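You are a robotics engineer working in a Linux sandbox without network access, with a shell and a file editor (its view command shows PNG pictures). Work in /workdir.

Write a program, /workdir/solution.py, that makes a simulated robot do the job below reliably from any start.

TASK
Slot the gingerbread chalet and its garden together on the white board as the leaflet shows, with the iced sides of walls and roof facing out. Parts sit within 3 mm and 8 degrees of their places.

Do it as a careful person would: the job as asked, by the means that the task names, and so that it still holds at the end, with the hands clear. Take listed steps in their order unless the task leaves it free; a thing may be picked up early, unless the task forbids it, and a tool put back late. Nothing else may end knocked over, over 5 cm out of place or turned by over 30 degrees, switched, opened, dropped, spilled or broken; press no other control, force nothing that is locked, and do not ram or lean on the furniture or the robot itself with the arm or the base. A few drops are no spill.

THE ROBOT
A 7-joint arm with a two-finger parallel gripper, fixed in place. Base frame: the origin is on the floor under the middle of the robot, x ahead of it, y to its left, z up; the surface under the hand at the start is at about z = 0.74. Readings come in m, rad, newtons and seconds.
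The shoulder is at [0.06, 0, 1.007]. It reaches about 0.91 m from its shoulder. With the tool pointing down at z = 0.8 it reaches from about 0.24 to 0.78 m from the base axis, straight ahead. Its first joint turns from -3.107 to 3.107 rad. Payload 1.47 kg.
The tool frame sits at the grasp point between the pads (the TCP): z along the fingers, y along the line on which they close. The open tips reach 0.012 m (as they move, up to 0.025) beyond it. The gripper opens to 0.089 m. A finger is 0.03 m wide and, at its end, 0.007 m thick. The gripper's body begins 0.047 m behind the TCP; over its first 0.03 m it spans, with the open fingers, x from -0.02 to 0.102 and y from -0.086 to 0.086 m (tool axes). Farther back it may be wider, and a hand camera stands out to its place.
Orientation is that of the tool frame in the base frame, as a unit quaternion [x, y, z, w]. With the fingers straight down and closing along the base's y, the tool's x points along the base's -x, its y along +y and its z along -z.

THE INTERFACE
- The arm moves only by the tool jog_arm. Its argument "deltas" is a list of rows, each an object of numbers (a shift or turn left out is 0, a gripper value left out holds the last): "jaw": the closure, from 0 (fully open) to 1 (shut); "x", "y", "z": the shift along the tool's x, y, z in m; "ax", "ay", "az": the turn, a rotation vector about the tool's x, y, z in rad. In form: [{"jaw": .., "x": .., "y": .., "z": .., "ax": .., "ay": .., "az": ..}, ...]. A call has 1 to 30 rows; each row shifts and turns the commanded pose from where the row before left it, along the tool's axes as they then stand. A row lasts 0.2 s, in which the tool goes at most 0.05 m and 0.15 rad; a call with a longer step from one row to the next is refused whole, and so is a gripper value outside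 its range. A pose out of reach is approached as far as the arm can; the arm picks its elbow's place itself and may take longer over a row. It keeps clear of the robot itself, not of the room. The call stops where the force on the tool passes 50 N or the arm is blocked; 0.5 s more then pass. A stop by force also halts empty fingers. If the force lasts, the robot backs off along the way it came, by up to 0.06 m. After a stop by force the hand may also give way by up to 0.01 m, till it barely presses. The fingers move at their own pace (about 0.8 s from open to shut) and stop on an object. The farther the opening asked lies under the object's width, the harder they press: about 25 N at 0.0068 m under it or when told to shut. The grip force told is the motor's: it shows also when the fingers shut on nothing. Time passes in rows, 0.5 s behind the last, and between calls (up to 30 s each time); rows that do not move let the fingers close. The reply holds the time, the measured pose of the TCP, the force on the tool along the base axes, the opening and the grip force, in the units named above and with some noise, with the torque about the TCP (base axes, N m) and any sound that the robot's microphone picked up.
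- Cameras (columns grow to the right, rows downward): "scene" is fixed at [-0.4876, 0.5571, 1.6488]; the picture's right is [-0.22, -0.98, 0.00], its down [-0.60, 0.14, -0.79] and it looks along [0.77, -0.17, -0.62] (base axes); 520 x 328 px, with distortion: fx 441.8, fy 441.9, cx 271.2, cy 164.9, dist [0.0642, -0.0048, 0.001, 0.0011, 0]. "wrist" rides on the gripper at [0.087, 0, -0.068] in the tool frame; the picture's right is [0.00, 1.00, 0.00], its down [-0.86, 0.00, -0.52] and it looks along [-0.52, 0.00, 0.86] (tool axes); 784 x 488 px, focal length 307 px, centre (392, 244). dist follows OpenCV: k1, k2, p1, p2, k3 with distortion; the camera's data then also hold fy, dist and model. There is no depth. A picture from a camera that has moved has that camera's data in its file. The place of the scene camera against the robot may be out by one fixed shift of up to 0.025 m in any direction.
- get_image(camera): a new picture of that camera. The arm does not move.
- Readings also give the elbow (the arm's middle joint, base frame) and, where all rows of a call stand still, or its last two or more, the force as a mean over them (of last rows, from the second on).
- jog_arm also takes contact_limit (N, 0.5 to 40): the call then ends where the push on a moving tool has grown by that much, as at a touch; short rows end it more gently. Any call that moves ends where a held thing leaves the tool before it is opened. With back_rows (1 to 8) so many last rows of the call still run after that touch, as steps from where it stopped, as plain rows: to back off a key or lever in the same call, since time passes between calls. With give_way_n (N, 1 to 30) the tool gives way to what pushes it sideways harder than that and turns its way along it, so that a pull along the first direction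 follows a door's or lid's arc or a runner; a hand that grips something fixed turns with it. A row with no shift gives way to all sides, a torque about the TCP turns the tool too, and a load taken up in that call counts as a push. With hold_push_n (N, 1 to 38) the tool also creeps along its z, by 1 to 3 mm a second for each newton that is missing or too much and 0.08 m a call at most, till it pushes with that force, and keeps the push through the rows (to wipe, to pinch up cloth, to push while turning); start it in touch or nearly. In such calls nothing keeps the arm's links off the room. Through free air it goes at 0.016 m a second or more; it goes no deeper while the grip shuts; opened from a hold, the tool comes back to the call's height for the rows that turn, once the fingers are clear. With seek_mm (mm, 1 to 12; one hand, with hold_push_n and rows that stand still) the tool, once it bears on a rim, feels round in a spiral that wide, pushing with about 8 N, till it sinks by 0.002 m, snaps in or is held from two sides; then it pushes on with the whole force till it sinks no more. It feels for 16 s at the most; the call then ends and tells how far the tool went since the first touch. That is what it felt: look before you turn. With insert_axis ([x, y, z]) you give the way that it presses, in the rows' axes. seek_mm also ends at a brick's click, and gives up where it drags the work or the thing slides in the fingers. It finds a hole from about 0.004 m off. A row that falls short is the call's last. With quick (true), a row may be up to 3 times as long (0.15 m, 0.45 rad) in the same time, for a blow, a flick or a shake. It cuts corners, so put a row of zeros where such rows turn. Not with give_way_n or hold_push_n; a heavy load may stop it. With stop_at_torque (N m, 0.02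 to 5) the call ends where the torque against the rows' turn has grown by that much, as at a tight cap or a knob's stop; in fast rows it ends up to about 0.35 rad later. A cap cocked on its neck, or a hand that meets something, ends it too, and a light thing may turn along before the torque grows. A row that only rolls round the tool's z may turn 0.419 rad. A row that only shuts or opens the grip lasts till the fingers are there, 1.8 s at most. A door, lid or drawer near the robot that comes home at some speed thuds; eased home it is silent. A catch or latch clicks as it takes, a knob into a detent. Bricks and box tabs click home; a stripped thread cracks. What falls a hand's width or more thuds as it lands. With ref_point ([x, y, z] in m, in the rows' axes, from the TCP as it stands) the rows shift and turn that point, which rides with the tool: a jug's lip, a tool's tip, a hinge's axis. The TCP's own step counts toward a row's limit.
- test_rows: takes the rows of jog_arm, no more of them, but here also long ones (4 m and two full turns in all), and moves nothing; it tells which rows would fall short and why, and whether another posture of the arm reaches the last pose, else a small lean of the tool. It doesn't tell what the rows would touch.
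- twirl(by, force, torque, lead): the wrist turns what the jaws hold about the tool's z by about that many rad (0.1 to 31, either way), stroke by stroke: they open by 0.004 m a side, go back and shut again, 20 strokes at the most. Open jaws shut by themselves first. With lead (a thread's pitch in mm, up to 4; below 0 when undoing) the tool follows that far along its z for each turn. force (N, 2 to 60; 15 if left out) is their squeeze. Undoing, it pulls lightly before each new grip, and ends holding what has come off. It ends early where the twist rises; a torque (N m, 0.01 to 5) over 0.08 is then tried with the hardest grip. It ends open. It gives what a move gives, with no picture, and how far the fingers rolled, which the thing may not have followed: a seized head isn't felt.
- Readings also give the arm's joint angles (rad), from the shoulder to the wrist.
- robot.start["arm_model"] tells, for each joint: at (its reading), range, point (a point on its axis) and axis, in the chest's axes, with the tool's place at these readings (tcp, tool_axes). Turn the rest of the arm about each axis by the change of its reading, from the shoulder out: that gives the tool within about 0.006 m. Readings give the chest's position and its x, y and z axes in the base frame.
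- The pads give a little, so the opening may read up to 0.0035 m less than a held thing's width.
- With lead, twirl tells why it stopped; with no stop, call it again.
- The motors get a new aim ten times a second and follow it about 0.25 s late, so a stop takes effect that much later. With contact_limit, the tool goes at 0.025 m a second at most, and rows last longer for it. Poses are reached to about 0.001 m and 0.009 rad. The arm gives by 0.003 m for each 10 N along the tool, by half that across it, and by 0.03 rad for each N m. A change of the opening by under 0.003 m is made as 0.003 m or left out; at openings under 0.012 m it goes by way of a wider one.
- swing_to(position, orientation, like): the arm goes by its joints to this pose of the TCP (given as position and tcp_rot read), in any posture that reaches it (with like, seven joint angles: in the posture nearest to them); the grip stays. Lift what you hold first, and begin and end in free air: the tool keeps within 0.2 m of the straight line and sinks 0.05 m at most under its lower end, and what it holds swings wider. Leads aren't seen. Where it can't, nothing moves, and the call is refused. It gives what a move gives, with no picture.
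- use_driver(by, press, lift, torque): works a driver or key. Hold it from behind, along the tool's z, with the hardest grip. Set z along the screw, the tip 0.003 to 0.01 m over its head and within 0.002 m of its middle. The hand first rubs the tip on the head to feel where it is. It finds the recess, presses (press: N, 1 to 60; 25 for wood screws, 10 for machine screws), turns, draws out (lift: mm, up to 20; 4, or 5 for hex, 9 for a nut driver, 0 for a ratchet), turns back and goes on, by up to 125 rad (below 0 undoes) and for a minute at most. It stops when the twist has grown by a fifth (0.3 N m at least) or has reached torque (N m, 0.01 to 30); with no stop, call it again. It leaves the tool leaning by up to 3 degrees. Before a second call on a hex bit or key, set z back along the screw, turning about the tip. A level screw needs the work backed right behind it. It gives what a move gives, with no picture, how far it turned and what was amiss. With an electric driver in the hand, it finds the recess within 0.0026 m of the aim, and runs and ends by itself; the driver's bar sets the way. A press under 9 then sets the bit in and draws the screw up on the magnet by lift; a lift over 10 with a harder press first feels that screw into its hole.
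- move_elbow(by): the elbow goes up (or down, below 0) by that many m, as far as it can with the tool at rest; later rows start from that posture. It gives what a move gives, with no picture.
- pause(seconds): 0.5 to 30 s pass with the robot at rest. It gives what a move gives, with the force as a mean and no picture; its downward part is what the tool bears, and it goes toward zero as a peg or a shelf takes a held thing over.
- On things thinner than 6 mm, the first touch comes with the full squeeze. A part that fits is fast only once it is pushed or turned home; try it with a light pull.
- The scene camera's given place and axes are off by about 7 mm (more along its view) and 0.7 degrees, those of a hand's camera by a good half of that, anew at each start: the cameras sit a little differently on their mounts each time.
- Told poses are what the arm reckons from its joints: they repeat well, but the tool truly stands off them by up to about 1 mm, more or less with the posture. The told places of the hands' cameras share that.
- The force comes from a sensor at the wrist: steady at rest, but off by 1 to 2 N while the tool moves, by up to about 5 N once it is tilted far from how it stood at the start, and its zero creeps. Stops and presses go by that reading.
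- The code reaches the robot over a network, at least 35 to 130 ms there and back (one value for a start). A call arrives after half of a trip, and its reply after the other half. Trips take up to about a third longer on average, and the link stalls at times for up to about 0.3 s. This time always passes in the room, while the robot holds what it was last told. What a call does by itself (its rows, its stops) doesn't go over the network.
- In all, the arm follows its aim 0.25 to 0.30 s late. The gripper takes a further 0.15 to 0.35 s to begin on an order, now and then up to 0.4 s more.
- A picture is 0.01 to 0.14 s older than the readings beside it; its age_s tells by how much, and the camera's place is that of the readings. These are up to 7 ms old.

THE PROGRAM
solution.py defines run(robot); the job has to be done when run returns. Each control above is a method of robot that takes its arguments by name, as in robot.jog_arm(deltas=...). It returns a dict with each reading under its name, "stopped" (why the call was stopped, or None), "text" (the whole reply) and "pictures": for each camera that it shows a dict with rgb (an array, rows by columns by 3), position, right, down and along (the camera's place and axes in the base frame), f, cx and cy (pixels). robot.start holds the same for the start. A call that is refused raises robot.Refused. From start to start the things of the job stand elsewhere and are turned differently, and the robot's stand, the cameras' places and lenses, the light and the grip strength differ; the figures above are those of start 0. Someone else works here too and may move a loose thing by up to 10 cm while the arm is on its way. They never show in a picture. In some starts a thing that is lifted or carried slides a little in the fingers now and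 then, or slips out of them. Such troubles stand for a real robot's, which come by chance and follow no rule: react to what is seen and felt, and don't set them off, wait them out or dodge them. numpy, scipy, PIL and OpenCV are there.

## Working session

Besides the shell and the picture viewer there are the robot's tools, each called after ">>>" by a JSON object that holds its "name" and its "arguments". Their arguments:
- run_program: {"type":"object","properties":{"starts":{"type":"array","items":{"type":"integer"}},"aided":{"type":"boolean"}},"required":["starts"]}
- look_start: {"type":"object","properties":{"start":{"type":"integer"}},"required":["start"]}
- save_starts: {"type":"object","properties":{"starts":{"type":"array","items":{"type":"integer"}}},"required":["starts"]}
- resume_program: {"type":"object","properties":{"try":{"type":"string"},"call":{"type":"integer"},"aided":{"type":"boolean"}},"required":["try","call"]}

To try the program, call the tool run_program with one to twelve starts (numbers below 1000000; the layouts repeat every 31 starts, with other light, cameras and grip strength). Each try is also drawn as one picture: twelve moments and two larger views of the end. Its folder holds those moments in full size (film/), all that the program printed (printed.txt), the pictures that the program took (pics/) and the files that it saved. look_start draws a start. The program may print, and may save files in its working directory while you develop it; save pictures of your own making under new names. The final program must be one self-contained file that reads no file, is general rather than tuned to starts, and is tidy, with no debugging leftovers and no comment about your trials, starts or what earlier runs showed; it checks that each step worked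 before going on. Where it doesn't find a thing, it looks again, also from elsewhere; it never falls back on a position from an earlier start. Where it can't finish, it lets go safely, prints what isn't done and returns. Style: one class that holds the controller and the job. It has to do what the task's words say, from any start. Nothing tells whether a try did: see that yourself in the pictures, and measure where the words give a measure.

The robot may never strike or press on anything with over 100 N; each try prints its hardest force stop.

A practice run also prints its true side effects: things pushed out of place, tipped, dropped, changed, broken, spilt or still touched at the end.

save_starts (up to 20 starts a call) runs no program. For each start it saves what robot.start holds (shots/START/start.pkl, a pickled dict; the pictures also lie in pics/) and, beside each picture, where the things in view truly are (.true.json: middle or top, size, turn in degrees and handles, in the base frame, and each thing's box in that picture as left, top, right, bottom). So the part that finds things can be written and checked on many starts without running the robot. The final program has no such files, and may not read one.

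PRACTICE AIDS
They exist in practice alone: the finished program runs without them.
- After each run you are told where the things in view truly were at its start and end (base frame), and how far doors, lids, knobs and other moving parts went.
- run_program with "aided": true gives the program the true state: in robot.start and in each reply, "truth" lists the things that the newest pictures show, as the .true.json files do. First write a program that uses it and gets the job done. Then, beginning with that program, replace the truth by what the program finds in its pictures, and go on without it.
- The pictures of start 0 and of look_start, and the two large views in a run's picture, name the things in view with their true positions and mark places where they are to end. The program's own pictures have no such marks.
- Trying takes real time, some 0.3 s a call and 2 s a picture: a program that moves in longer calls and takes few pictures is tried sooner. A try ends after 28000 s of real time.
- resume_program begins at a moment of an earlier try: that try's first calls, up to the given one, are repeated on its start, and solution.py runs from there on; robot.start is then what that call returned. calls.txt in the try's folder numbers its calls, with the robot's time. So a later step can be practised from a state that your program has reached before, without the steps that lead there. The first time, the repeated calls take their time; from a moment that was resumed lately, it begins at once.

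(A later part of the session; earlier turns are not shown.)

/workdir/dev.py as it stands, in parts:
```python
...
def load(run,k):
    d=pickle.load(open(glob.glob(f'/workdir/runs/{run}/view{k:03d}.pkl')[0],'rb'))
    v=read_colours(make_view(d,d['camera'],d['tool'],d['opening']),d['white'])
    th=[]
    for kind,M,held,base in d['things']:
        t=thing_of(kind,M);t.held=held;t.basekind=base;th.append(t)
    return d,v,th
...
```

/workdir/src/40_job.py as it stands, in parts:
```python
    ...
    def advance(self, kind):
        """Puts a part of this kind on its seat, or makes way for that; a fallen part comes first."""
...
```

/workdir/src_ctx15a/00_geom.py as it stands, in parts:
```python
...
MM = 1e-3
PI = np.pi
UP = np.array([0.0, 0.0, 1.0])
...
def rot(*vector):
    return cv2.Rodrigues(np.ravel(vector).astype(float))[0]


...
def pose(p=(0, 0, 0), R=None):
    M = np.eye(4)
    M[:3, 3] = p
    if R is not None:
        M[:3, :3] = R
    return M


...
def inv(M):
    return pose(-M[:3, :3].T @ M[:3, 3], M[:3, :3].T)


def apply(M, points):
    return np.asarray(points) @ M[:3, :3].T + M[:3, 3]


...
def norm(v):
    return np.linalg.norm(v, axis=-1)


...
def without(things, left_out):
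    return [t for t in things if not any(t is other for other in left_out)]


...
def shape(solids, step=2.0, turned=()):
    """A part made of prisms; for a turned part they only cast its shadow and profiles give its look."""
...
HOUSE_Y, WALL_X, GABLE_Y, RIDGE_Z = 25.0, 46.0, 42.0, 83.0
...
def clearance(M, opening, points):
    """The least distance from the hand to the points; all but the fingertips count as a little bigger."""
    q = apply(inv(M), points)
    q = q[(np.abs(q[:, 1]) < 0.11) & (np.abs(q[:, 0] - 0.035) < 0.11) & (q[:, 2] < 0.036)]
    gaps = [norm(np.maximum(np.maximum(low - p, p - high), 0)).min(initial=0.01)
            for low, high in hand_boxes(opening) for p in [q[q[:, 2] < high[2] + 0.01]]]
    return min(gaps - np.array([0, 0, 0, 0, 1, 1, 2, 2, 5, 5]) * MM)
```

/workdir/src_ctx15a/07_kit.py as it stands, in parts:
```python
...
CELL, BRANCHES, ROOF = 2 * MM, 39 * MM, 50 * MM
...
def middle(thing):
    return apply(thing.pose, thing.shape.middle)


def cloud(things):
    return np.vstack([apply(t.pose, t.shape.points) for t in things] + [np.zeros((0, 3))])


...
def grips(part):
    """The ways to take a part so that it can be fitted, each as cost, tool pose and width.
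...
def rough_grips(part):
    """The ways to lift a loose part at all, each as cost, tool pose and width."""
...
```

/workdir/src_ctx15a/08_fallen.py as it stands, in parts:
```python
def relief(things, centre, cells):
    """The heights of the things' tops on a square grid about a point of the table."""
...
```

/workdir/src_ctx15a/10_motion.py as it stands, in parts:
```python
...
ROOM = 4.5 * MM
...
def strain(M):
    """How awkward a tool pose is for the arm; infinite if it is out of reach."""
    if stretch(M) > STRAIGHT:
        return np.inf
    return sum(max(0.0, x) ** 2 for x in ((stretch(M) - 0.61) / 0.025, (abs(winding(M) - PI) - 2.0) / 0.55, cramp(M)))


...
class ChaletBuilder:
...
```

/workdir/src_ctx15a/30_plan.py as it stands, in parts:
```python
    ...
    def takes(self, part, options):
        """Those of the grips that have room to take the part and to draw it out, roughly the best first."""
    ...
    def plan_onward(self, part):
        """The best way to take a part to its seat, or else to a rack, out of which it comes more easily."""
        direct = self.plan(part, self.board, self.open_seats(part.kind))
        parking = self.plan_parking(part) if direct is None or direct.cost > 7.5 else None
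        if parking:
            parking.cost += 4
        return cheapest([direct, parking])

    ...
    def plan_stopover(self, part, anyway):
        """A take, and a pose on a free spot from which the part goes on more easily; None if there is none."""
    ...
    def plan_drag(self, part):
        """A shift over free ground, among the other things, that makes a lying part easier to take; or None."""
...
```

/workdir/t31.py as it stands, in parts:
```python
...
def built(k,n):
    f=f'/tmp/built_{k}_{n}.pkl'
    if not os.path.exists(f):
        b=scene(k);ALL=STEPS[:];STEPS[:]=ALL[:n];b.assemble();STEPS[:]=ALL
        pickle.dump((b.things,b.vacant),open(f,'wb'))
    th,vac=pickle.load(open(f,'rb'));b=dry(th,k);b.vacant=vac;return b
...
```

View /workdir/v/a.png

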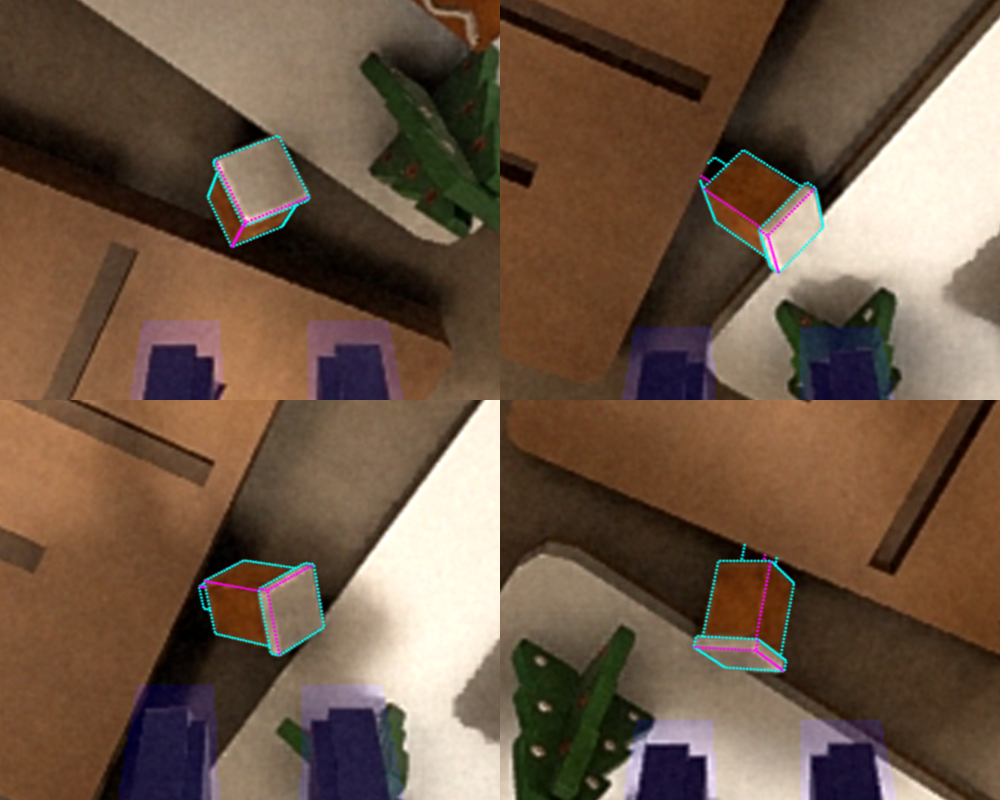

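```bash
cd /workdir && cat > t89.py <<'EOF'
from dev import *
def state(f='c400.pkl'):
    me=ChaletBuilder.__new__(ChaletBuilder);vars(me).update(pickle.load(open(f,'rb')));me.log=lambda *a:None;me.versus=lambda t:''
    return me
if __name__=='__main__':
    me=state();c=me.things[-1]
    t=time.time()
    G=list(grips(c));R=list(rough_grips(c));print(len(G),len(R))
    print('takes',len(list(me.takes(c,G))),len(list(me.takes(c,R))),time.time()-t)
    print(me.plan_onward(c),me.plan_stopover(c,False),me.plan_drag(c),np.ptp(cloud([c])[:,2]),time.time()-t)
    around=cloud(me.things);around=around[norm(around-middle(c))<.18]
    out=[]
    for cost,M,w in R:
        gaps={t.kind:clearance(M,w+2*ROOM,cloud([t])) for t in me.things if t.kind in('board','wall_rack','white_fir','chimney') and norm(middle(t)-middle(c))<.2}
        out.append((min(gaps.values()),cost,w,{k:round(v*1000,1) for k,v in gaps.items()},strain(M)))
    for o in sorted(out,key=lambda o:-o[0])[:8]: print(o)
EOF
python3 t89.py; grep -n "def clearance" -A22 src/00_geom.py; grep -n "def hand_" -A22 src/00_geom.py; grep -n "chimney\|toadstool" src/00_geom.py
```

```text
0 864
takes 0 1 4.468229532241821
None (namespace(part=namespace(kind='chimney', shape=namespace(solids=[namespace(a=array([[-0.01, -0.01],
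       [ 0.01, -0.01],
       [ 0.01,  0.01],
       [-0.01,  0.01]]), b=array([[ 0.01, -0.01],
       [ 0.01,  0.01],
       [-0.01,  0.01],
       [-0.01, -0.01]]), before=array([[-0.01,  0.01],
       [-0.01, -0.01],
       [ 0.01, -0.01],
       [ 0.01,  0.01]]), lo=0.0, hi=0.0247, colour=0, axes=array([[1., 0., 0.],
       [0., 1., 0.],
       [0., 0., 1.]])), namespace(a=array([[-0.01, -0.01],
       [ 0.01, -0.01],
       [ 0.01,  0.01],
       [-0.01,  0.01]]), b=array([[ 0.01, -0.01],
       [ 0.01,  0.01],
       [-0.01,  0.01],
       [-0.01, -0.01]]), before=array([[-0.01,  0.01],
       [-0.01, -0.01],
       [ 0.01, -0.01],
       [ 0.01,  0.01]]), lo=0.0247, hi=0.028100000000000003, colour=1, axes=array([[1., 0., 0.],
       [0., 1., 0.],
       [0., 0., 1.]])), namespace(a=array([[-0., -0.],
       [ 0., -0.],
       [ 0.,  0.],
       [-0.,  0.]]), b=array([[ 0., -0.],
       [ 0.,  0.],
       [-0.,  0.],
       [-0., -0.]]), before=array([[-0.,  0.],
       [-0., -0.],
       [ 0., -0.],
       [ 0.,  0.]]), lo=-0.009000000000000001, hi=0.0, colour=0, axes=array([[1., 0., 0.],
       [0., 1., 0.],
       [0., 0., 1.]]))], outer=array([False, False, False, False, False, False, False, False, False, False, False, False, False, False, False, False, False, False, False, False, False, False, False,
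       False, False, False, False, False, False, False,  True,  True,  True,  True,  True,  True,  True,  True,  True,  True,  True,  True,  True,  True,  True,  True,
        True,  True,  True,  True,  True, False, False, False, False, False, False, False, False, False, False, False, False, False, False, False, False, False, False,
       False, False, False, False, False, False, False, False, False, False, False, False,  True,  True,  True,  True,  True,  True,  True,  True,  True,  True,  True,
        True,  True,  True,  True,  True,  True,  True,  True,  True,  True, False, False, False, False, False, False, False, False, False, False, False, False, False,
       False, False, False, False, False, False, False, False, False, False, False, False, False, False, False, False, False,  True,  True,  True,  True,  True,  True,
        True,  True,  True,  True,  True,  True,  True,  True,  True,  True,  True,  True,  True,  True,  True, False, False, False, False, False, False, False, False,
       False, False, False, False, False, False, False, False, False, False, False, False, False, False, False, False, False, False, False, False, False, False,  True,
        True,  True,  True,  True,  True,  True,  True,  True,  True,  True,  True,  True,  True,  True,  True,  True,  True,  True,  True,  True,  True,  True,  True,
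        True,  True,  True,  True,  True,  True,  True,  True,  True,  True,  True,  True,  True,  True, False, False, False, False, False, False, False, False, False,
       False, False, False, False, False, False, False, False,  True,  True,  True,  True,  True,  True,  True,  True,  True,  True,  True,  True,  True,  True,  True,
        True,  True,  True,  True,  True, False, False, False, False, False, False, False, False, False, False, False, False, False, False, False, False, False,  True,
        True,  True,  True,  True,  True,  True,  True,  True,  True,  True,  True,  True,  True,  True,  True,  True,  True,  True,  True, False, False, False, False,
       False, False, False, False, False, False, False, False, False, False, False, False, False,  True,  True,  True,  True,  True,  True,  True,  True,  True,  True,
        True,  True,  True,  True,  True,  True,  True,  True,  True,  True, False, False, False, False, False, False, False, False, False, False, False, False, False,
       False, False, False, False,  True,  True,  True, False, False, False, False, False, False, False,  True,  True,  True,  True,  True,  True,  True, False, False,
       False, False, False, False, False, False, False, False, False, False, False, False, False,  True,  True,  True,  True,  True,  True,  True, False, False, False,
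       False, False, False, False, False, False, False, False, False, False, False, False,  True,  True,  True,  True,  True,  True,  True, False, False, False, False,
       False, False, False, False, False, False, False, False, False, False, False,  True,  True,  True,  True,  True,  True,  True, False, False, False, False, False,
       False, False, False]), edges=array([[[-0.01, -0.01,  0.02],
        [ 1.  ,  0.  ,  0.  ],
        [ 0.  ,  0.  ,  1.  ],
        [ 0.  , -1.  ,  0.  ]],

       [[-0.01, -0.01,  0.02],
        [ 1.  ,  0.  ,  0.  ],
        [ 0.  ,  0.  ,  1.  ],
        [ 0.  , -1.  ,  0.  ]],

       [[-0.01, -0.01,  0.02],
        [ 1.  ,  0.  ,  0.  ],
        [ 0.  ,  0.  ,  1.  ],
        [ 0.  , -1.  ,  0.  ]],

       ...,

       [[-0.  ,  0.  , -0.  ],
        [ 0.  ,  0.  ,  1.  ],
        [ 0.  ,  1.  ,  0.  ],
        [-1.  ,  0.  ,  0.  ]],

       [[-0.  ,  0.  , -0.  ],
        [ 0.  ,  0.  ,  1.  ],
        [ 0.  ,  1.  ,  0.  ],
        [-1.  ,  0.  ,  0.  ]],

       [[-0.  ,  0.  , -0.  ],
        [ 0.  ,  0.  ,  1.  ],
        [ 0.  ,  1.  ,  0.  ],
        [-1.  ,  0.  ,  0.  ]]], shape=(440, 4, 3)), faces=array([[[-0.01, -0.01,  0.02],
        [ 0.  ,  0.  ,  1.  ]],

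       [[-0.01, -0.01,  0.  ],
        [ 0.  ,  0.  , -1.  ]],

       [[-0.01, -0.01,  0.02],
        [ 0.  ,  0.  ,  1.  ]],

       ...,

       [[-0.  , -0.  , -0.01],
        [-1.  ,  0.  ,  0.  ]],

       [[-0.  , -0.  , -0.  ],
        [-1.  ,  0.  ,  0.  ]],

       [[-0.  , -0.  , -0.  ],
        [-1.  ,  0.  ,  0.  ]]], shape=(642, 2, 3)), edge_colours=array([0, 0, 0, 0, 0, 0, 0, 0, 0, 0, 0, 0, 0, 0, 0, 0, 0, 0, 0, 0, 0, 0, 0, 0, 0, 0, 0, 0, 0, 0, 0, 0, 0, 0, 0, 0, 0, 0, 0, 0, 0, 0, 0, 0, 0, 0, 0, 0, 0, 0, 0, 0, 0, 0,
       0, 0, 0, 0, 0, 0, 0, 0, 0, 0, 0, 0, 0, 0, 0, 0, 0, 0, 0, 0, 0, 0, 0, 0, 0, 0, 0, 0, 0, 0, 0, 0, 0, 0, 0, 0, 0, 0, 0, 0, 0, 0, 0, 0, 0, 0, 0, 0, 0, 0, 0, 0, 0, 0,
       0, 0, 0, 0, 0, 0, 0, 0, 0, 0, 0, 0, 0, 0, 0, 0, 0, 0, 0, 0, 0, 0, 0, 0, 0, 0, 0, 0, 0, 0, 0, 0, 0, 0, 0, 0, 0, 0, 0, 0, 0, 0, 0, 0, 0, 0, 0, 0, 0, 0, 0, 0, 0, 0,
       0, 0, 0, 0, 0, 0, 0, 0, 0, 0, 0, 0, 0, 0, 0, 0, 0, 0, 0, 0, 0, 0, 0, 0, 0, 0, 0, 0, 0, 0, 0, 0, 0, 0, 0, 0, 0, 0, 0, 0, 0, 0, 1, 1, 1, 1, 1, 1, 1, 1, 1, 1, 1, 1,
       1, 1, 1, 1, 1, 1, 1, 1, 1, 1, 1, 1, 1, 1, 1, 1, 1, 1, 1, 1, 1, 1, 1, 1, 1, 1, 1, 1, 1, 1, 1, 1, 1, 1, 1, 1, 1, 1, 1, 1, 1, 1, 1, 1, 1, 1, 1, 1, 1, 1, 1, 1, 1, 1,
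       1, 1, 1, 1, 1, 1, 1, 1, 1, 1, 1, 1, 1, 1, 1, 1, 1, 1, 1, 1, 1, 1, 1, 1, 1, 1, 1, 1, 1, 1, 1, 1, 1, 1, 1, 1, 1, 1, 1, 1, 1, 1, 1, 1, 1, 1, 1, 1, 1, 1, 1, 1, 1, 1,
       1, 1, 1, 1, 1, 1, 1, 1, 1, 1, 1, 1, 1, 1, 1, 1, 1, 1, 1, 1, 1, 1, 1, 1, 1, 1, 1, 1, 0, 0, 0, 0, 0, 0, 0, 0, 0, 0, 0, 0, 0, 0, 0, 0, 0, 0, 0, 0, 0, 0, 0, 0, 0, 0,
       0, 0, 0, 0, 0, 0, 0, 0, 0, 0, 0, 0, 0, 0, 0, 0, 0, 0, 0, 0, 0, 0, 0, 0, 0, 0, 0, 0, 0, 0, 0, 0, 0, 0, 0, 0, 0, 0, 0, 0, 0, 0, 0, 0, 0, 0, 0, 0, 0, 0, 0, 0, 0, 0,
       0, 0, 0, 0, 0, 0, 0, 0]), face_colours=array([0, 0, 0, 0, 0, 0, 0, 0, 0, 0, 0, 0, 0, 0, 0, 0, 0, 0, 0, 0, 0, 0, 0, 0, 0, 0, 0, 0, 0, 0, 0, 0, 0, 0, 0, 0, 0, 0, 0, 0, 0, 0, 0, 0, 0, 0, 0, 0, 0, 0, 0, 0, 0, 0,
       0, 0, 0, 0, 0, 0, 0, 0, 0, 0, 0, 0, 0, 0, 0, 0, 0, 0, 0, 0, 0, 0, 0, 0, 0, 0, 0, 0, 0, 0, 0, 0, 0, 0, 0, 0, 0, 0, 0, 0, 0, 0, 0, 0, 0, 0, 0, 0, 0, 0, 0, 0, 0, 0,
       0, 0, 0, 0, 0, 0, 0, 0, 0, 0, 0, 0, 0, 0, 0, 0, 0, 0, 0, 0, 0, 0, 0, 0, 0, 0, 0, 0, 0, 0, 0, 0, 0, 0, 0, 0, 0, 0, 0, 0, 0, 0, 0, 0, 0, 0, 0, 0, 0, 0, 0, 0, 0, 0,
       0, 0, 0, 0, 0, 0, 0, 0, 0, 0, 0, 0, 0, 0, 0, 0, 0, 0, 0, 0, 0, 0, 0, 0, 0, 0, 0, 0, 0, 0, 0, 0, 0, 0, 0, 0, 0, 0, 0, 0, 0, 0, 0, 0, 0, 0, 0, 0, 0, 0, 0, 0, 0, 0,
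       0, 0, 0, 0, 0, 0, 0, 0, 0, 0, 0, 0, 0, 0, 0, 0, 0, 0, 0, 0, 0, 0, 0, 0, 0, 0, 0, 0, 0, 0, 0, 0, 0, 0, 0, 0, 0, 0, 0, 0, 0, 0, 0, 0, 0, 0, 0, 0, 0, 0, 0, 0, 0, 0,
       0, 0, 0, 0, 0, 0, 0, 0, 0, 0, 0, 0, 0, 0, 0, 0, 0, 0, 0, 0, 0, 0, 0, 0, 0, 0, 0, 0, 0, 0, 0, 0, 0, 0, 0, 0, 0, 0, 0, 0, 0, 0, 0, 0, 0, 0, 0, 0, 0, 0, 0, 0, 0, 0,
       0, 0, 0, 0, 0, 0, 0, 0, 0, 0, 0, 0, 0, 0, 0, 0, 0, 0, 0, 0, 0, 0, 0, 0, 0, 0, 0, 0, 0, 0, 0, 0, 0, 0, 0, 0, 0, 0, 0, 0, 0, 0, 0, 0, 0, 0, 0, 0, 0, 0, 0, 0, 0, 0,
       1, 1, 1, 1, 1, 1, 1, 1, 1, 1, 1, 1, 1, 1, 1, 1, 1, 1, 1, 1, 1, 1, 1, 1, 1, 1, 1, 1, 1, 1, 1, 1, 1, 1, 1, 1, 1, 1, 1, 1, 1, 1, 1, 1, 1, 1, 1, 1, 1, 1, 1, 1, 1, 1,
       1, 1, 1, 1, 1, 1, 1, 1, 1, 1, 1, 1, 1, 1, 1, 1, 1, 1, 1, 1, 1, 1, 1, 1, 1, 1, 1, 1, 1, 1, 1, 1, 1, 1, 1, 1, 1, 1, 1, 1, 1, 1, 1, 1, 1, 1, 1, 1, 1, 1, 1, 1, 1, 1,
       1, 1, 1, 1, 1, 1, 1, 1, 1, 1, 1, 1, 1, 1, 1, 1, 1, 1, 1, 1, 1, 1, 1, 1, 1, 1, 1, 1, 1, 1, 1, 1, 1, 1, 1, 1, 1, 1, 1, 1, 1, 1, 1, 1, 1, 1, 1, 1, 1, 1, 1, 1, 1, 1,
       1, 1, 1, 1, 1, 1, 1, 1, 1, 1, 1, 1, 1, 1, 1, 1, 1, 1, 1, 1, 1, 1, 1, 1, 1, 1, 1, 1, 1, 1, 1, 1, 1, 1, 1, 1, 0, 0, 0, 0, 0, 0, 0, 0, 0, 0, 0, 0, 0, 0, 0, 0, 0, 0,
       0, 0, 0, 0, 0, 0, 0, 0, 0, 0, 0, 0, 0, 0, 0, 0, 0, 0, 0, 0, 0, 0, 0, 0, 0, 0, 0, 0, 0, 0, 0, 0, 0, 0, 0, 0, 0, 0, 0, 0, 0, 0, 0, 0, 0, 0, 0, 0]), points=array([[-0.01, -0.01,  0.02],
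       [-0.01, -0.01,  0.02],
       [-0.01, -0.01,  0.02],
       ...,
       [-0.  , -0.  , -0.01],
       [-0.  , -0.  , -0.  ],
       [-0.  , -0.  , -0.  ]], shape=(1082, 3)), middle=array([0.  , 0.  , 0.01]), radius=np.float64(0.023542036870245534)), pose=array([[ 0.72,  0.65,  0.23,  0.4 ],
       [-0.34,  0.63, -0.7 ,  0.23],
       [-0.6 ,  0.43,  0.68,  0.75],
       [ 0.  ,  0.  ,  0.  ,  1.  ]]), base=None, seat=None, face_down=False, faintness=0.0), cost=np.float64(2.6291986329394037), crowding=np.float64(1.9877403649536451), grip=array([[-0.03, -0.11,  0.99, -0.02],
       [-0.65, -0.75, -0.11,  0.  ],
       [ 0.76, -0.65, -0.05,  0.02],
       [ 0.  ,  0.  ,  0.  ,  1.  ]]), width=np.float64(0.029688924087783643), axis=array([0., 0., 1.])), array([[-0.4 , -0.89,  0.22,  0.27],
       [ 0.69, -0.14,  0.71, -0.09],
       [-0.6 ,  0.43,  0.67,  0.75],
       [ 0.  ,  0.  ,  0.  ,  1.  ]])) None 0.03905908371629163 14.276312112808228
(np.float64(0.0011802550718523173), np.float64(2.6291986329394037), np.float64(0.029688924087783643), {'board': np.float64(1.2), 'wall_rack': np.float64(1.9), 'white_fir': np.float64(5.0), 'chimney': np.float64(4.5)}, 0.0)
(np.float64(0.0004553932111291542), np.float64(1.5351946643553223), np.float64(0.029688924087783643), {'board': np.float64(1.7), 'wall_rack': np.float64(0.5), 'white_fir': np.float64(5.0), 'chimney': np.float64(4.5)}, 0.0)
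(np.float64(0.0), np.float64(4.871000212733201), np.float64(0.03922582309301198), {'board': np.float64(0.0), 'wall_rack': np.float64(0.0), 'white_fir': np.float64(2.5), 'chimney': np.float64(4.5)}, np.float64(1.0923202419925875))
(np.float64(0.0), np.float64(5.371000212733201), np.float64(0.03922582309301198), {'board': np.float64(0.0), 'wall_rack': np.float64(0.0), 'white_fir': np.float64(2.3), 'chimney': np.float64(4.5)}, np.float64(1.1261180475804817))
(np.float64(0.0), np.float64(4.1146941485625685), np.float64(0.03922582309301198), {'board': np.float64(0.0), 'wall_rack': np.float64(0.0), 'white_fir': np.float64(5.0), 'chimney': np.float64(4.5)}, np.float64(1.1033204036281108))
(np.float64(0.0), np.float64(5.1146941485625685), np.float64(0.03922582309301198), {'board': np.float64(0.0), 'wall_rack': np.float64(0.0), 'white_fir': np.float64(5.0), 'chimney': np.float64(4.5)}, np.float64(1.1033204036281108))
(np.float64(0.0), np.float64(5.6146941485625685), np.float64(0.03922582309301198), {'board': np.float64(0.0), 'wall_rack': np.float64(0.0), 'white_fir': np.float64(5.0), 'chimney': np.float64(4.5)}, np.float64(1.1349131207850658))
(np.float64(0.0), np.float64(5.6146941485625685), np.float64(0.03922582309301198), {'board': np.float64(0.0), 'wall_rack': np.float64(0.0), 'white_fir': np.float64(4.6), 'chimney': np.float64(4.5)}, np.float64(1.0713491535610211))
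273:def clearance(M, opening, points):
274-    """The least distance from the hand to the points; all but the fingertips count as a little bigger."""
275-    q = apply(inv(M), points)
276-    q = q[(np.abs(q[:, 1]) < 0.11) & (np.abs(q[:, 0] - 0.035) < 0.11) & (q[:, 2] < 0.036)]
277-    gaps = [norm(np.maximum(np.maximum(low - p, p - high), 0)).min(initial=0.01)
278-            for low, high in hand_boxes(opening) for p in [q[q[:, 2] < high[2] + 0.01]]]
279-    return min(gaps - np.array([0, 0, 0, 0, 1, 1, 2, 2, 5, 5]) * MM)
258:def hand_boxes(opening):
259-    """Low and high corners of the boxes that hold the fingers, the gripper and its camera, in tool axes."""
260-    gap, tip = opening / 2 / MM, tip_length(opening) / MM
261-    finger = [(15.5, gap, gap + 7.5, tip - 20, tip), (16, gap, gap + 13, tip - 39, tip - 20),
262-              (16, gap, gap + 22, tip - 50, tip - 39), (18, gap, gap + 34, -47, tip - 50)]
263-    boxes = [[(-w, min(s * a, s * b), top), (w, max(s * a, s * b), end)]
264-             for w, a, b, top, end in finger for s in (-1, 1)]
265-    wide = max(50, gap + 42)
266-    return np.array(boxes + [[(-22, -wide, -77), (102, wide, -47)], [(-45, -62, -250), (115, 62, -77)]]) * MM
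267-
268-
269:def hand_corners(M, opening):
270-    return apply(M, [corner for box in hand_boxes(opening) for corner in itertools.product(*box.T)])
271-
272-
273-def clearance(M, opening, points):
274-    """The least distance from the hand to the points; all but the fingertips count as a little bigger."""
275-    q = apply(inv(M), points)
276-    q = q[(np.abs(q[:, 1]) < 0.11) & (np.abs(q[:, 0] - 0.035) < 0.11) & (q[:, 2] < 0.036)]
277-    gaps = [norm(np.maximum(np.maximum(low - p, p - high), 0)).min(initial=0.01)
278-            for low, high in hand_boxes(opening) for p in [q[q[:, 2] < high[2] + 0.01]]]
279-    return min(gaps - np.array([0, 0, 0, 0, 1, 1, 2, 2, 5, 5]) * MM)
236:    chimney=shape([prism(rect(0, 0, 17.7, 17.7), 0, 24.7, GINGER), prism(rect(0, 0, 20.5, 20.5), 24.7, 28.1, WHITE),
238:    toadstool=shape([prism(octagon(0, 0, 6.6), -8, 0, WHITE), prism(octagon(0, 0, 11), 0.5, 17, WHITE),
```

```bash
cd /workdir; cat t8.py; cat t31.py; sed -n 140,288p src/10_motion.py
```

```text
# offline planner test on the true layouts
exec(open('/workdir/dev.py').read())
import json
def flatten(p,M):
    R=M[:3,:3]
    if p.kind not in FIRS or R[2,2]>.9: return M
    for _ in range(5): R=rot(np.sign(R[2,1])*np.cross(R[:,1],UP))@R
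    return shifted(resting(p.kind,R).pose,np.r_[apply(M,p.shape.middle)[:2],apply(M,p.shape.points)[:,2].min()])
class Dry(ChaletBuilder):
    def log(self,*a): pass
    def checkpoint(self): pass
    def sweep(self): pass
    def note_take(self,t):
        M=t.part.pose@inv(t.grip)
        if t.part.kind in LONG and not self.fallen(t.part): self.vacant.append(t.part.pose)
        return (f'/p{np.degrees(np.arccos(-M[2,2])):.0f}' if M[2,2]>-.999 else '')+('/slant' if t.axis[2]<.95 else '')
    def carry(self,p):
        part=p.take.part
        self.line+=('PARK:' if p.base is not self.board else '')+f'{part.kind[:2]} {p.cost:.1f}'+self.note_take(p.take)+' ' if p.cost>3.6 or p.base is not self.board or part.kind in SMALL else self.note_take(p.take)+'.'
        part.base,part.seat=p.base,p.seat@p.turn;part.pose=p.base.pose@part.seat
    def drag(self,part):
        shift=self.plan_drag(part)
        if shift is None: return False
        M=self.fingering(part,shift)
        self.line+=f'DRAG:{part.kind[:2]} {norm(shift)*1000:.0f}/l{np.degrees(np.arccos(-M[2,2])):.0f} ';part.pose=shifted(part.pose,shift);return True
    def turn_over(self,part):
        p=self.plan_turnover(part) if part.face_down else None
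        if p: self.line+=f'TURN {p[0].cost:.1f}+{p[0].crowding:.1f} z{p[1][2,3]:.2f} ';part.pose=p[1];part.face_down=False
        return p is not None
    def pick(self,t): self.lasttake=t;self.moving=t.part;self.line+=f'STOP:{t.part.kind[:2]} {t.cost:.1f}+{t.crowding:.1f}/w{t.width*1000:.0f}'+self.note_take(t)+' '
    def set_down(self,M):
        self.line+=f"laid{np.degrees(np.arccos(min(1,M[2,2]))):.0f} hand{np.degrees(np.arccos(-(M@inv(self.lasttake.grip))[2,2])):.0f} ";self.moving.pose=flatten(self.moving,M);self.moving.base=None
    def relocate(self,p): pass
    def recover(self,t): raise RuntimeError(t)
def dry(th,name):
    b=Dry.__new__(Dry);b.things=th;b.board=th[0];b.table=.74;b.held=None;b.missing=[];b.blocked=[];b.vacant=[];b.robot=Record(Refused=KeyError);b.line=f'{name}: ';return b
def scene(k):
    t=json.load(open(glob.glob(f'/workdir/shots/{k}/pics/*scene.true.json')[0]))['things']
    th=[]
    for x in with_racks(true_things(t)):
        y=thing_of(x.kind,x.pose);y.tilt=getattr(x,'tilt',0)
        if y.tilt>45:
            lay=layouts([y])[1][0];y.pose=pose(np.r_[x.centre[:2],.74],rot(0,0,np.radians({3:-37,4:-33,7:127,22:12,25:-47,8:152,9:-42}[k%31])))@lay.pose
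        th.append(y)
    for y in th:
        if y.kind in ICED or y.kind.endswith('_fir'):
            y.base=th[-2] if y.kind in ICED else th[-1];y.seat=inv(y.base.pose)@y.pose
    return dry(th,k)
def play(b):
    t0=time.time()
    try:
        r=b.assemble();b.line+='' if r else 'FAIL'
    except RuntimeError as e: b.line+='FAIL '+str(e)
    print(b.line,f'[{time.time()-t0:.0f}s]',flush=True)
if __name__=='__main__':
  for k in map(int,sys.argv[1:]): play(scene(k))
# random fir drops near the rack, dry planner
exec(open('/workdir/t8.py').read().split("if __name__")[0])
import os
def built(k,n):
    f=f'/tmp/built_{k}_{n}.pkl'
    if not os.path.exists(f):
        b=scene(k);ALL=STEPS[:];STEPS[:]=ALL[:n];b.assemble();STEPS[:]=ALL
        pickle.dump((b.things,b.vacant),open(f,'wb'))
    th,vac=pickle.load(open(f,'rb'));b=dry(th,k);b.vacant=vac;return b
def drop(b,f,spot,rng):
    part=thing_of(f.kind,pose(-rot(PI/2,0,0)@f.shape.middle,rot(PI/2,0,0)))
    ground=[t for t in without(b.things,[f]) if t.kind not in FIRS]
    fr=settled(part,ground,np.r_[spot[:2],.74],.005,1.0);F=fr[rng.integers(len(fr))]
    f.base=f.seat=None;f.pose=F@part.pose
if __name__=='__main__':
 for k in map(int,sys.argv[1:]):
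  for i in range(3):
    rng=np.random.default_rng(k*10+i)
    b=built(k,6);kind='red_fir';b.line=f'{k}/{i}: '
    f=[t for t in b.things if t.kind==kind][rng.integers(2)]
    rack=f.base.pose;spot=middle(f)+rack[:3,1]*rng.uniform(.03,.07)*rng.choice([-1,1])+rack[:3,0]*rng.uniform(-.03,.03)
    drop(b,f,spot,rng);t0=time.time()
    b.line+=f'r{radius_of(middle(f)):.2f} z{middle(f)[2]:.3f} apex out{f.pose[:3,2]@unit(level(middle(f)-SHOULDER)):.1f} up{f.pose[2,2]:.2f} | '
    try:
        for _ in range(4):
            if f.base is not b.board: b.advance(kind)
    except Trouble as e: b.line+='FAIL'
    print(b.line,f'[{time.time()-t0:.0f}s]',flush=True)

    def move(self, *path, step=0.04, turn=0.14, limit=None, settle=0):
        """Follows the path; False if a touch, a lost part or the arm's reach ended it early."""
        rows, ends = self.rows(path, step, turn)
        length = sum(norm([r["x"], r["y"], r["z"]]) + 0.2 * norm([r["ax"], r["ay"], r["az"]]) for r in rows)
        rows += [{}] * settle
        options = {} if limit is None else dict(contact_limit=float(limit))
        for first in range(0, len(rows), 30):
            self.note(self.robot.jog_arm(deltas=rows[first:first + 30], **options))
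            if self.reply["stopped"] or "out of reach" in self.reply["text"]:
                self.log('EARLY', self.reply["stopped"], [l for l in self.reply["text"].split('\n') if 'reach' in l], self.joints, self.opening * 1000, self.squeeze)  #DEV
                self.aim, self.doubt = self.tool.copy(), MM ** 2
                return False
        self.follow(ends[-1], length)
        return True

    def follow(self, aim, length):
        """Keeps the reckoned command true: it drifts on long ways, while each landing only scatters about it."""
        self.doubt += 4e-6 * length
        gain = self.doubt / (self.doubt + SCATTER ** 2)
        self.aim, self.doubt = aim @ twist(gain * untwist(inv(aim) @ self.tool)), self.doubt * (1 - gain)

    def set_jaw(self, opening):
        self.note(self.robot.jog_arm(deltas=[dict(jaw=float(np.clip(1 - opening / FULL, 0, 1)))]))

    def rest(self):
        self.note(self.robot.pause(seconds=0.5))

    def creep(self, goal, way, limit, leeway=0.0, free=None):
        """Goes along the way to the goal in short steps until the push passes the limit; returns what is left.

        At a slanting touch it steps aside, within the leeway, instead of going on.  If it begins in touch,
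        it is told the force that the free hand reads."""
        def left(M):
            return (goal[:3, 3] - M[:3, 3]) @ way

        self.rest()
        free, asides, first = self.force if free is None else free, 0, goal[:3, 3]
        for _ in range(2 * int(left(self.tool) / MM) + 12):
            if norm(self.force - free) > 0.4:
                self.rest()
            load = self.force - free
            push = -load @ way
            side = load + push * way
            self.log('  creep', left(self.tool) * 1000, (goal[:3, 3] - self.tool[:3, 3] - left(self.tool) * way) * 1000, load, self.squeeze, 'm' * ('mean force' in self.reply))  #DEV
            if norm(load) < 0.4:
                free = free + 0.2 * load
            if left(self.tool) < 0.3 * MM:
                break
            aside = shifted(goal, 0.45 * MM * unit(side))
            if asides < 3 and norm(side) > max(0.45, 0.25 * push) and norm(aside[:3, 3] - first) < leeway:
                goal, step, asides = aside, 0.0, asides + 1
            elif push > limit:
                break
            else:
                step, asides = 0.9 * MM, 0
            if not self.move(shifted(goal, way * (step - left(self.aim)))):
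                break
        return left(self.tool)

    def hang(self, M):
        """How far the hand and what it holds reach below the TCP at this pose."""
        points = [hand_corners(M, self.opening)]
        if self.held is not None:
            points.append(apply(M @ self.grip, self.held.shape.points))
        return M[2, 3] - np.vstack(points)[:, 2].min()

    def safe_height(self, goal):
        """The height at which the hand can go from here to the goal over everything on the table."""
        top = cloud(without(self.things + self.lost_house(), [self.held]))[:, 2].max(initial=self.table + 0.105)
        return top + 0.025 + max(self.hang(self.aim), self.hang(goal))

    def route(self, goal, height):
        """Up and round the robot to above the goal; the last joint never passes its stop."""
        start = self.aim
        (lean0, _), (lean1, _) = lean_and_heading(start), lean_and_heading(goal)
        turn0, turn1 = winding(start), winding(goal)
        if abs(self.joints[6]) > PI / 2:
            turn0 = PI - self.joints[6] + wrap(turn0 - PI + self.joints[6])
        a, b = (np.array([azimuth(M[:3, 3]), radius_of(M[:3, 3]), max(M[2, 3], height), turn, *lean])
                for M, turn, lean in ((start, turn0, lean0), (goal, turn1, lean1)))
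        d = b - a
        count = int(np.ceil(max(np.hypot(d[0] * max(a[1], b[1]), norm(d[1:3])) / 0.039,
                                (abs(d[0] + d[3]) + norm(d[4:])) / 0.135, 1)))
        return [within_reach(pose(polar(*s[:3]), rot(s[4:]) @ downward(s[0] + s[3])))
                for s in a + np.linspace(0, 1, count + 1)[:, None] * d]

    def travel(self, goal, roughly=False):
        """Goes over everything to above the goal, by way of the plain posture if the arm's joints run out."""
        for fresh_posture in (False, True):
            if fresh_posture:
                self.take_posture()
            if self.move(*self.route(goal, self.safe_height(goal)), settle=2):
                return
            if self.reply["stopped"]:
                self.check_hold()
                raise Trouble("the arm was stopped on its way")
        if not roughly:
            raise Trouble("the arm does not get there")

    def descend(self, goal, part=None):
        """Goes to a pose that should be free, stopping at a touch, which casts doubt on the place of the part."""
        if self.move(goal, step=0.01, limit=4, settle=1):
            return
        if part is None:
            self.check_hold()
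            raise Trouble("something is in the way")
        self.blocked.append(goal)
        part.base, part.seat = None, None
        raise Astray(part)

    def tool_at(self, joints):
        """The tool's pose at these joint angles."""
        M = pose(self.reply["chest position"])
        for point, axis, turn in zip(self.arm["point"], self.arm["axis"], joints - self.arm["at"]):
            M = M @ pose(point, rot(turn * np.array(axis))) @ pose(-np.array(point))
        return M @ pose(self.arm["tcp"], np.transpose(self.arm["tool_axes"]))

    def take_posture(self):
        """Swings the arm, a little at a time and with the hand kept high, to its plain posture with the elbow up."""
        self.move(within_reach(shifted(self.aim, UP * max(0.0, self.table + 0.33 - self.aim[2, 3]))))
        plain = np.array([azimuth(self.tool[:3, 3]), -0.2, 0.0, 1.96, 0.0, 1.39, 0.0])
        shares = np.linspace(0, 1, int(np.abs(plain - self.joints).max() / 0.5) + 2)[1:, None]
        paths = [self.joints + shares * (plain - self.joints) - np.sin(PI * shares) * np.eye(7)[1] * back
                 for back in (0.0, 0.2, 0.4, 0.6)]
        for joints in max(paths, key=lambda path: min(self.table + 0.26, *(self.tool_at(q)[2, 3] for q in path))):
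            goal = self.tool_at(joints)
            with contextlib.suppress(self.robot.Refused):
                self.note(self.robot.swing_to(position=goal[:3, 3].tolist(), like=joints.tolist(),
                                              orientation=Rotation.from_matrix(goal[:3, :3]).as_quat().tolist()))
            self.log('  swung', joints, self.joints, self.tool[:3, 3])  #DEV
        self.aim, self.doubt = self.tool.copy(), MM ** 2
        self.log('POSTURE', self.joints)  #DEV

    def mind_posture(self):
        """Goes back to the plain posture if the elbow or the wrist has wandered far from it."""
        if abs(wrap(self.joints[0] - azimuth(self.tool[:3, 3]))) > 1.0 or self.joints[5] < 0:
            self.take_posture()

    def log(self, *a):  #DEV
        with open('log.txt', 'a') as f:  #DEV
            print(self.reply['t'], *[np.round(x, 2) if isinstance(x, (np.ndarray, float)) else x for x in a], file=f)  #DEV

    def versus(self, thing):  #DEV
        names = dict(wall='side wall', gable='gable', plank='plank', beam='beam', red_fir='red-dot', white_fir='white-dot', chimney='chimney', toadstool='toadstool', board='board')  #DEV
        true = [t for t in self.truth or [] if names.get(thing.kind, '?') in t['name']]  #DEV
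        if not true: return '?'  #DEV
        t = min(true, key=lambda t: norm(middle(thing) - t['centre']))  #DEV
        return f"err {np.round((middle(thing) - t['centre']) * 1000, 1)} tilt {t['tilt']} yaw {t['yaw']}"  #DEV
```

```bash
cd /workdir && cat > t90.py <<'EOF'
# random falls of the small parts round the finished house; dry planner
exec(open('/workdir/t31.py').read().split("\nif __name__")[0])
from scipy.spatial import cKDTree
def fall(b,p,rng):
    others=without(b.things,[p]);low=[t for t in others if cloud([t])[:,2].max()<.775];high=cKDTree(cloud(without(others,low)))
    pts=p.shape.points-p.shape.middle
    while True:
        a,r=rng.uniform(0,2*PI),rng.uniform(.07,.19)
        c=apply(b.board.pose,[r*np.cos(a),HOUSE_Y*MM+r*np.sin(a),0]);c[2]=.74
        H=relief(low,c,40)
        def height(xy,R):
            q=pts@R.T;i=np.clip(np.round((q[:,:2]+xy)/CELL).astype(int)+40,0,80);return (H[i[:,0],i[:,1]]-q[:,2]).max()
        R=Rotation.random(random_state=rng).as_matrix();xy=np.zeros(2);h=height(xy,R)
        for k in range(900):
            w=rng.normal(0,.04,3)*[1,1,.2];R2=rot(w)@R;xy2=xy+np.cross(w,UP)[:2]*.012*rng.uniform(-1,1);h2=height(xy2,R2)
            if h2<h-.12*norm(w)*.012: R,xy,h=R2,xy2,h2
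        M=pose(np.r_[c[:2]+xy,h]-R@p.shape.middle,R)
        q=apply(inv(b.board.pose),apply(M,p.shape.middle))
        if high.query(apply(M,p.shape.points))[0].min()>.002 and not(abs(q[0])<.05 and abs(q[1]-HOUSE_Y*MM)<.045): return M
def cases():
    f='/workdir/falls.pkl'
    if not os.path.exists(f):
        C=[]
        for k in (28,0,2,5,10,11,19,23):
            for i in range(12):
                b=built(k,9);p=[t for t in b.things if t.kind==('chimney' if i<8 else 'toadstool')][0]
                C.append((k,p.kind,fall(b,p,np.random.default_rng(100*k+i))))
        pickle.dump(C,open(f,'wb'))
    return pickle.load(open(f,'rb'))
def setup(c):
    k,kind,M=c;b=built(k,9);p=[t for t in b.things if t.kind==kind][0];p.base=p.seat=None;p.pose=M;return b,p
if __name__=='__main__':
  C=cases()
  sel=eval(sys.argv[1]) if len(sys.argv)>1 else []
  for i in sel:
    b,p=setup(C[i]);t0=time.time()
    b.line=f'{i} L{C[i][0]} {p.kind[:2]} {(apply(inv(b.board.pose),middle(p))*1000).round()} up{p.pose[2,2]:.2f} | '
    try:
        for _ in range(4):
            if p.base is not b.board: b.advance(p.kind)
        if p.base is not b.board: b.line+='LOOP'
    except Trouble as e: b.line+='FAIL'
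    print(b.line,f'[{time.time()-t0:.0f}s]',flush=True)
EOF
export OMP_NUM_THREADS=1 OPENBLAS_NUM_THREADS=1; time python3 t90.py && (python3 t90.py 'range(0,96,2)' > o1.txt & python3 t90.py 'range(1,96,2)' > o2.txt; wait); cat o1.txt o2.txt | sort -n
```

```text
Still running in the background as job /tmp/bash_jobs.1000/9a5f33185fd3 (pid 13376).
real	1m35.052s
user	1m34.807s
sys	0m0.176s
<string>:32: RuntimeWarning: invalid value encountered in arccos
<string>:32: RuntimeWarning: invalid value encountered in arccos
```

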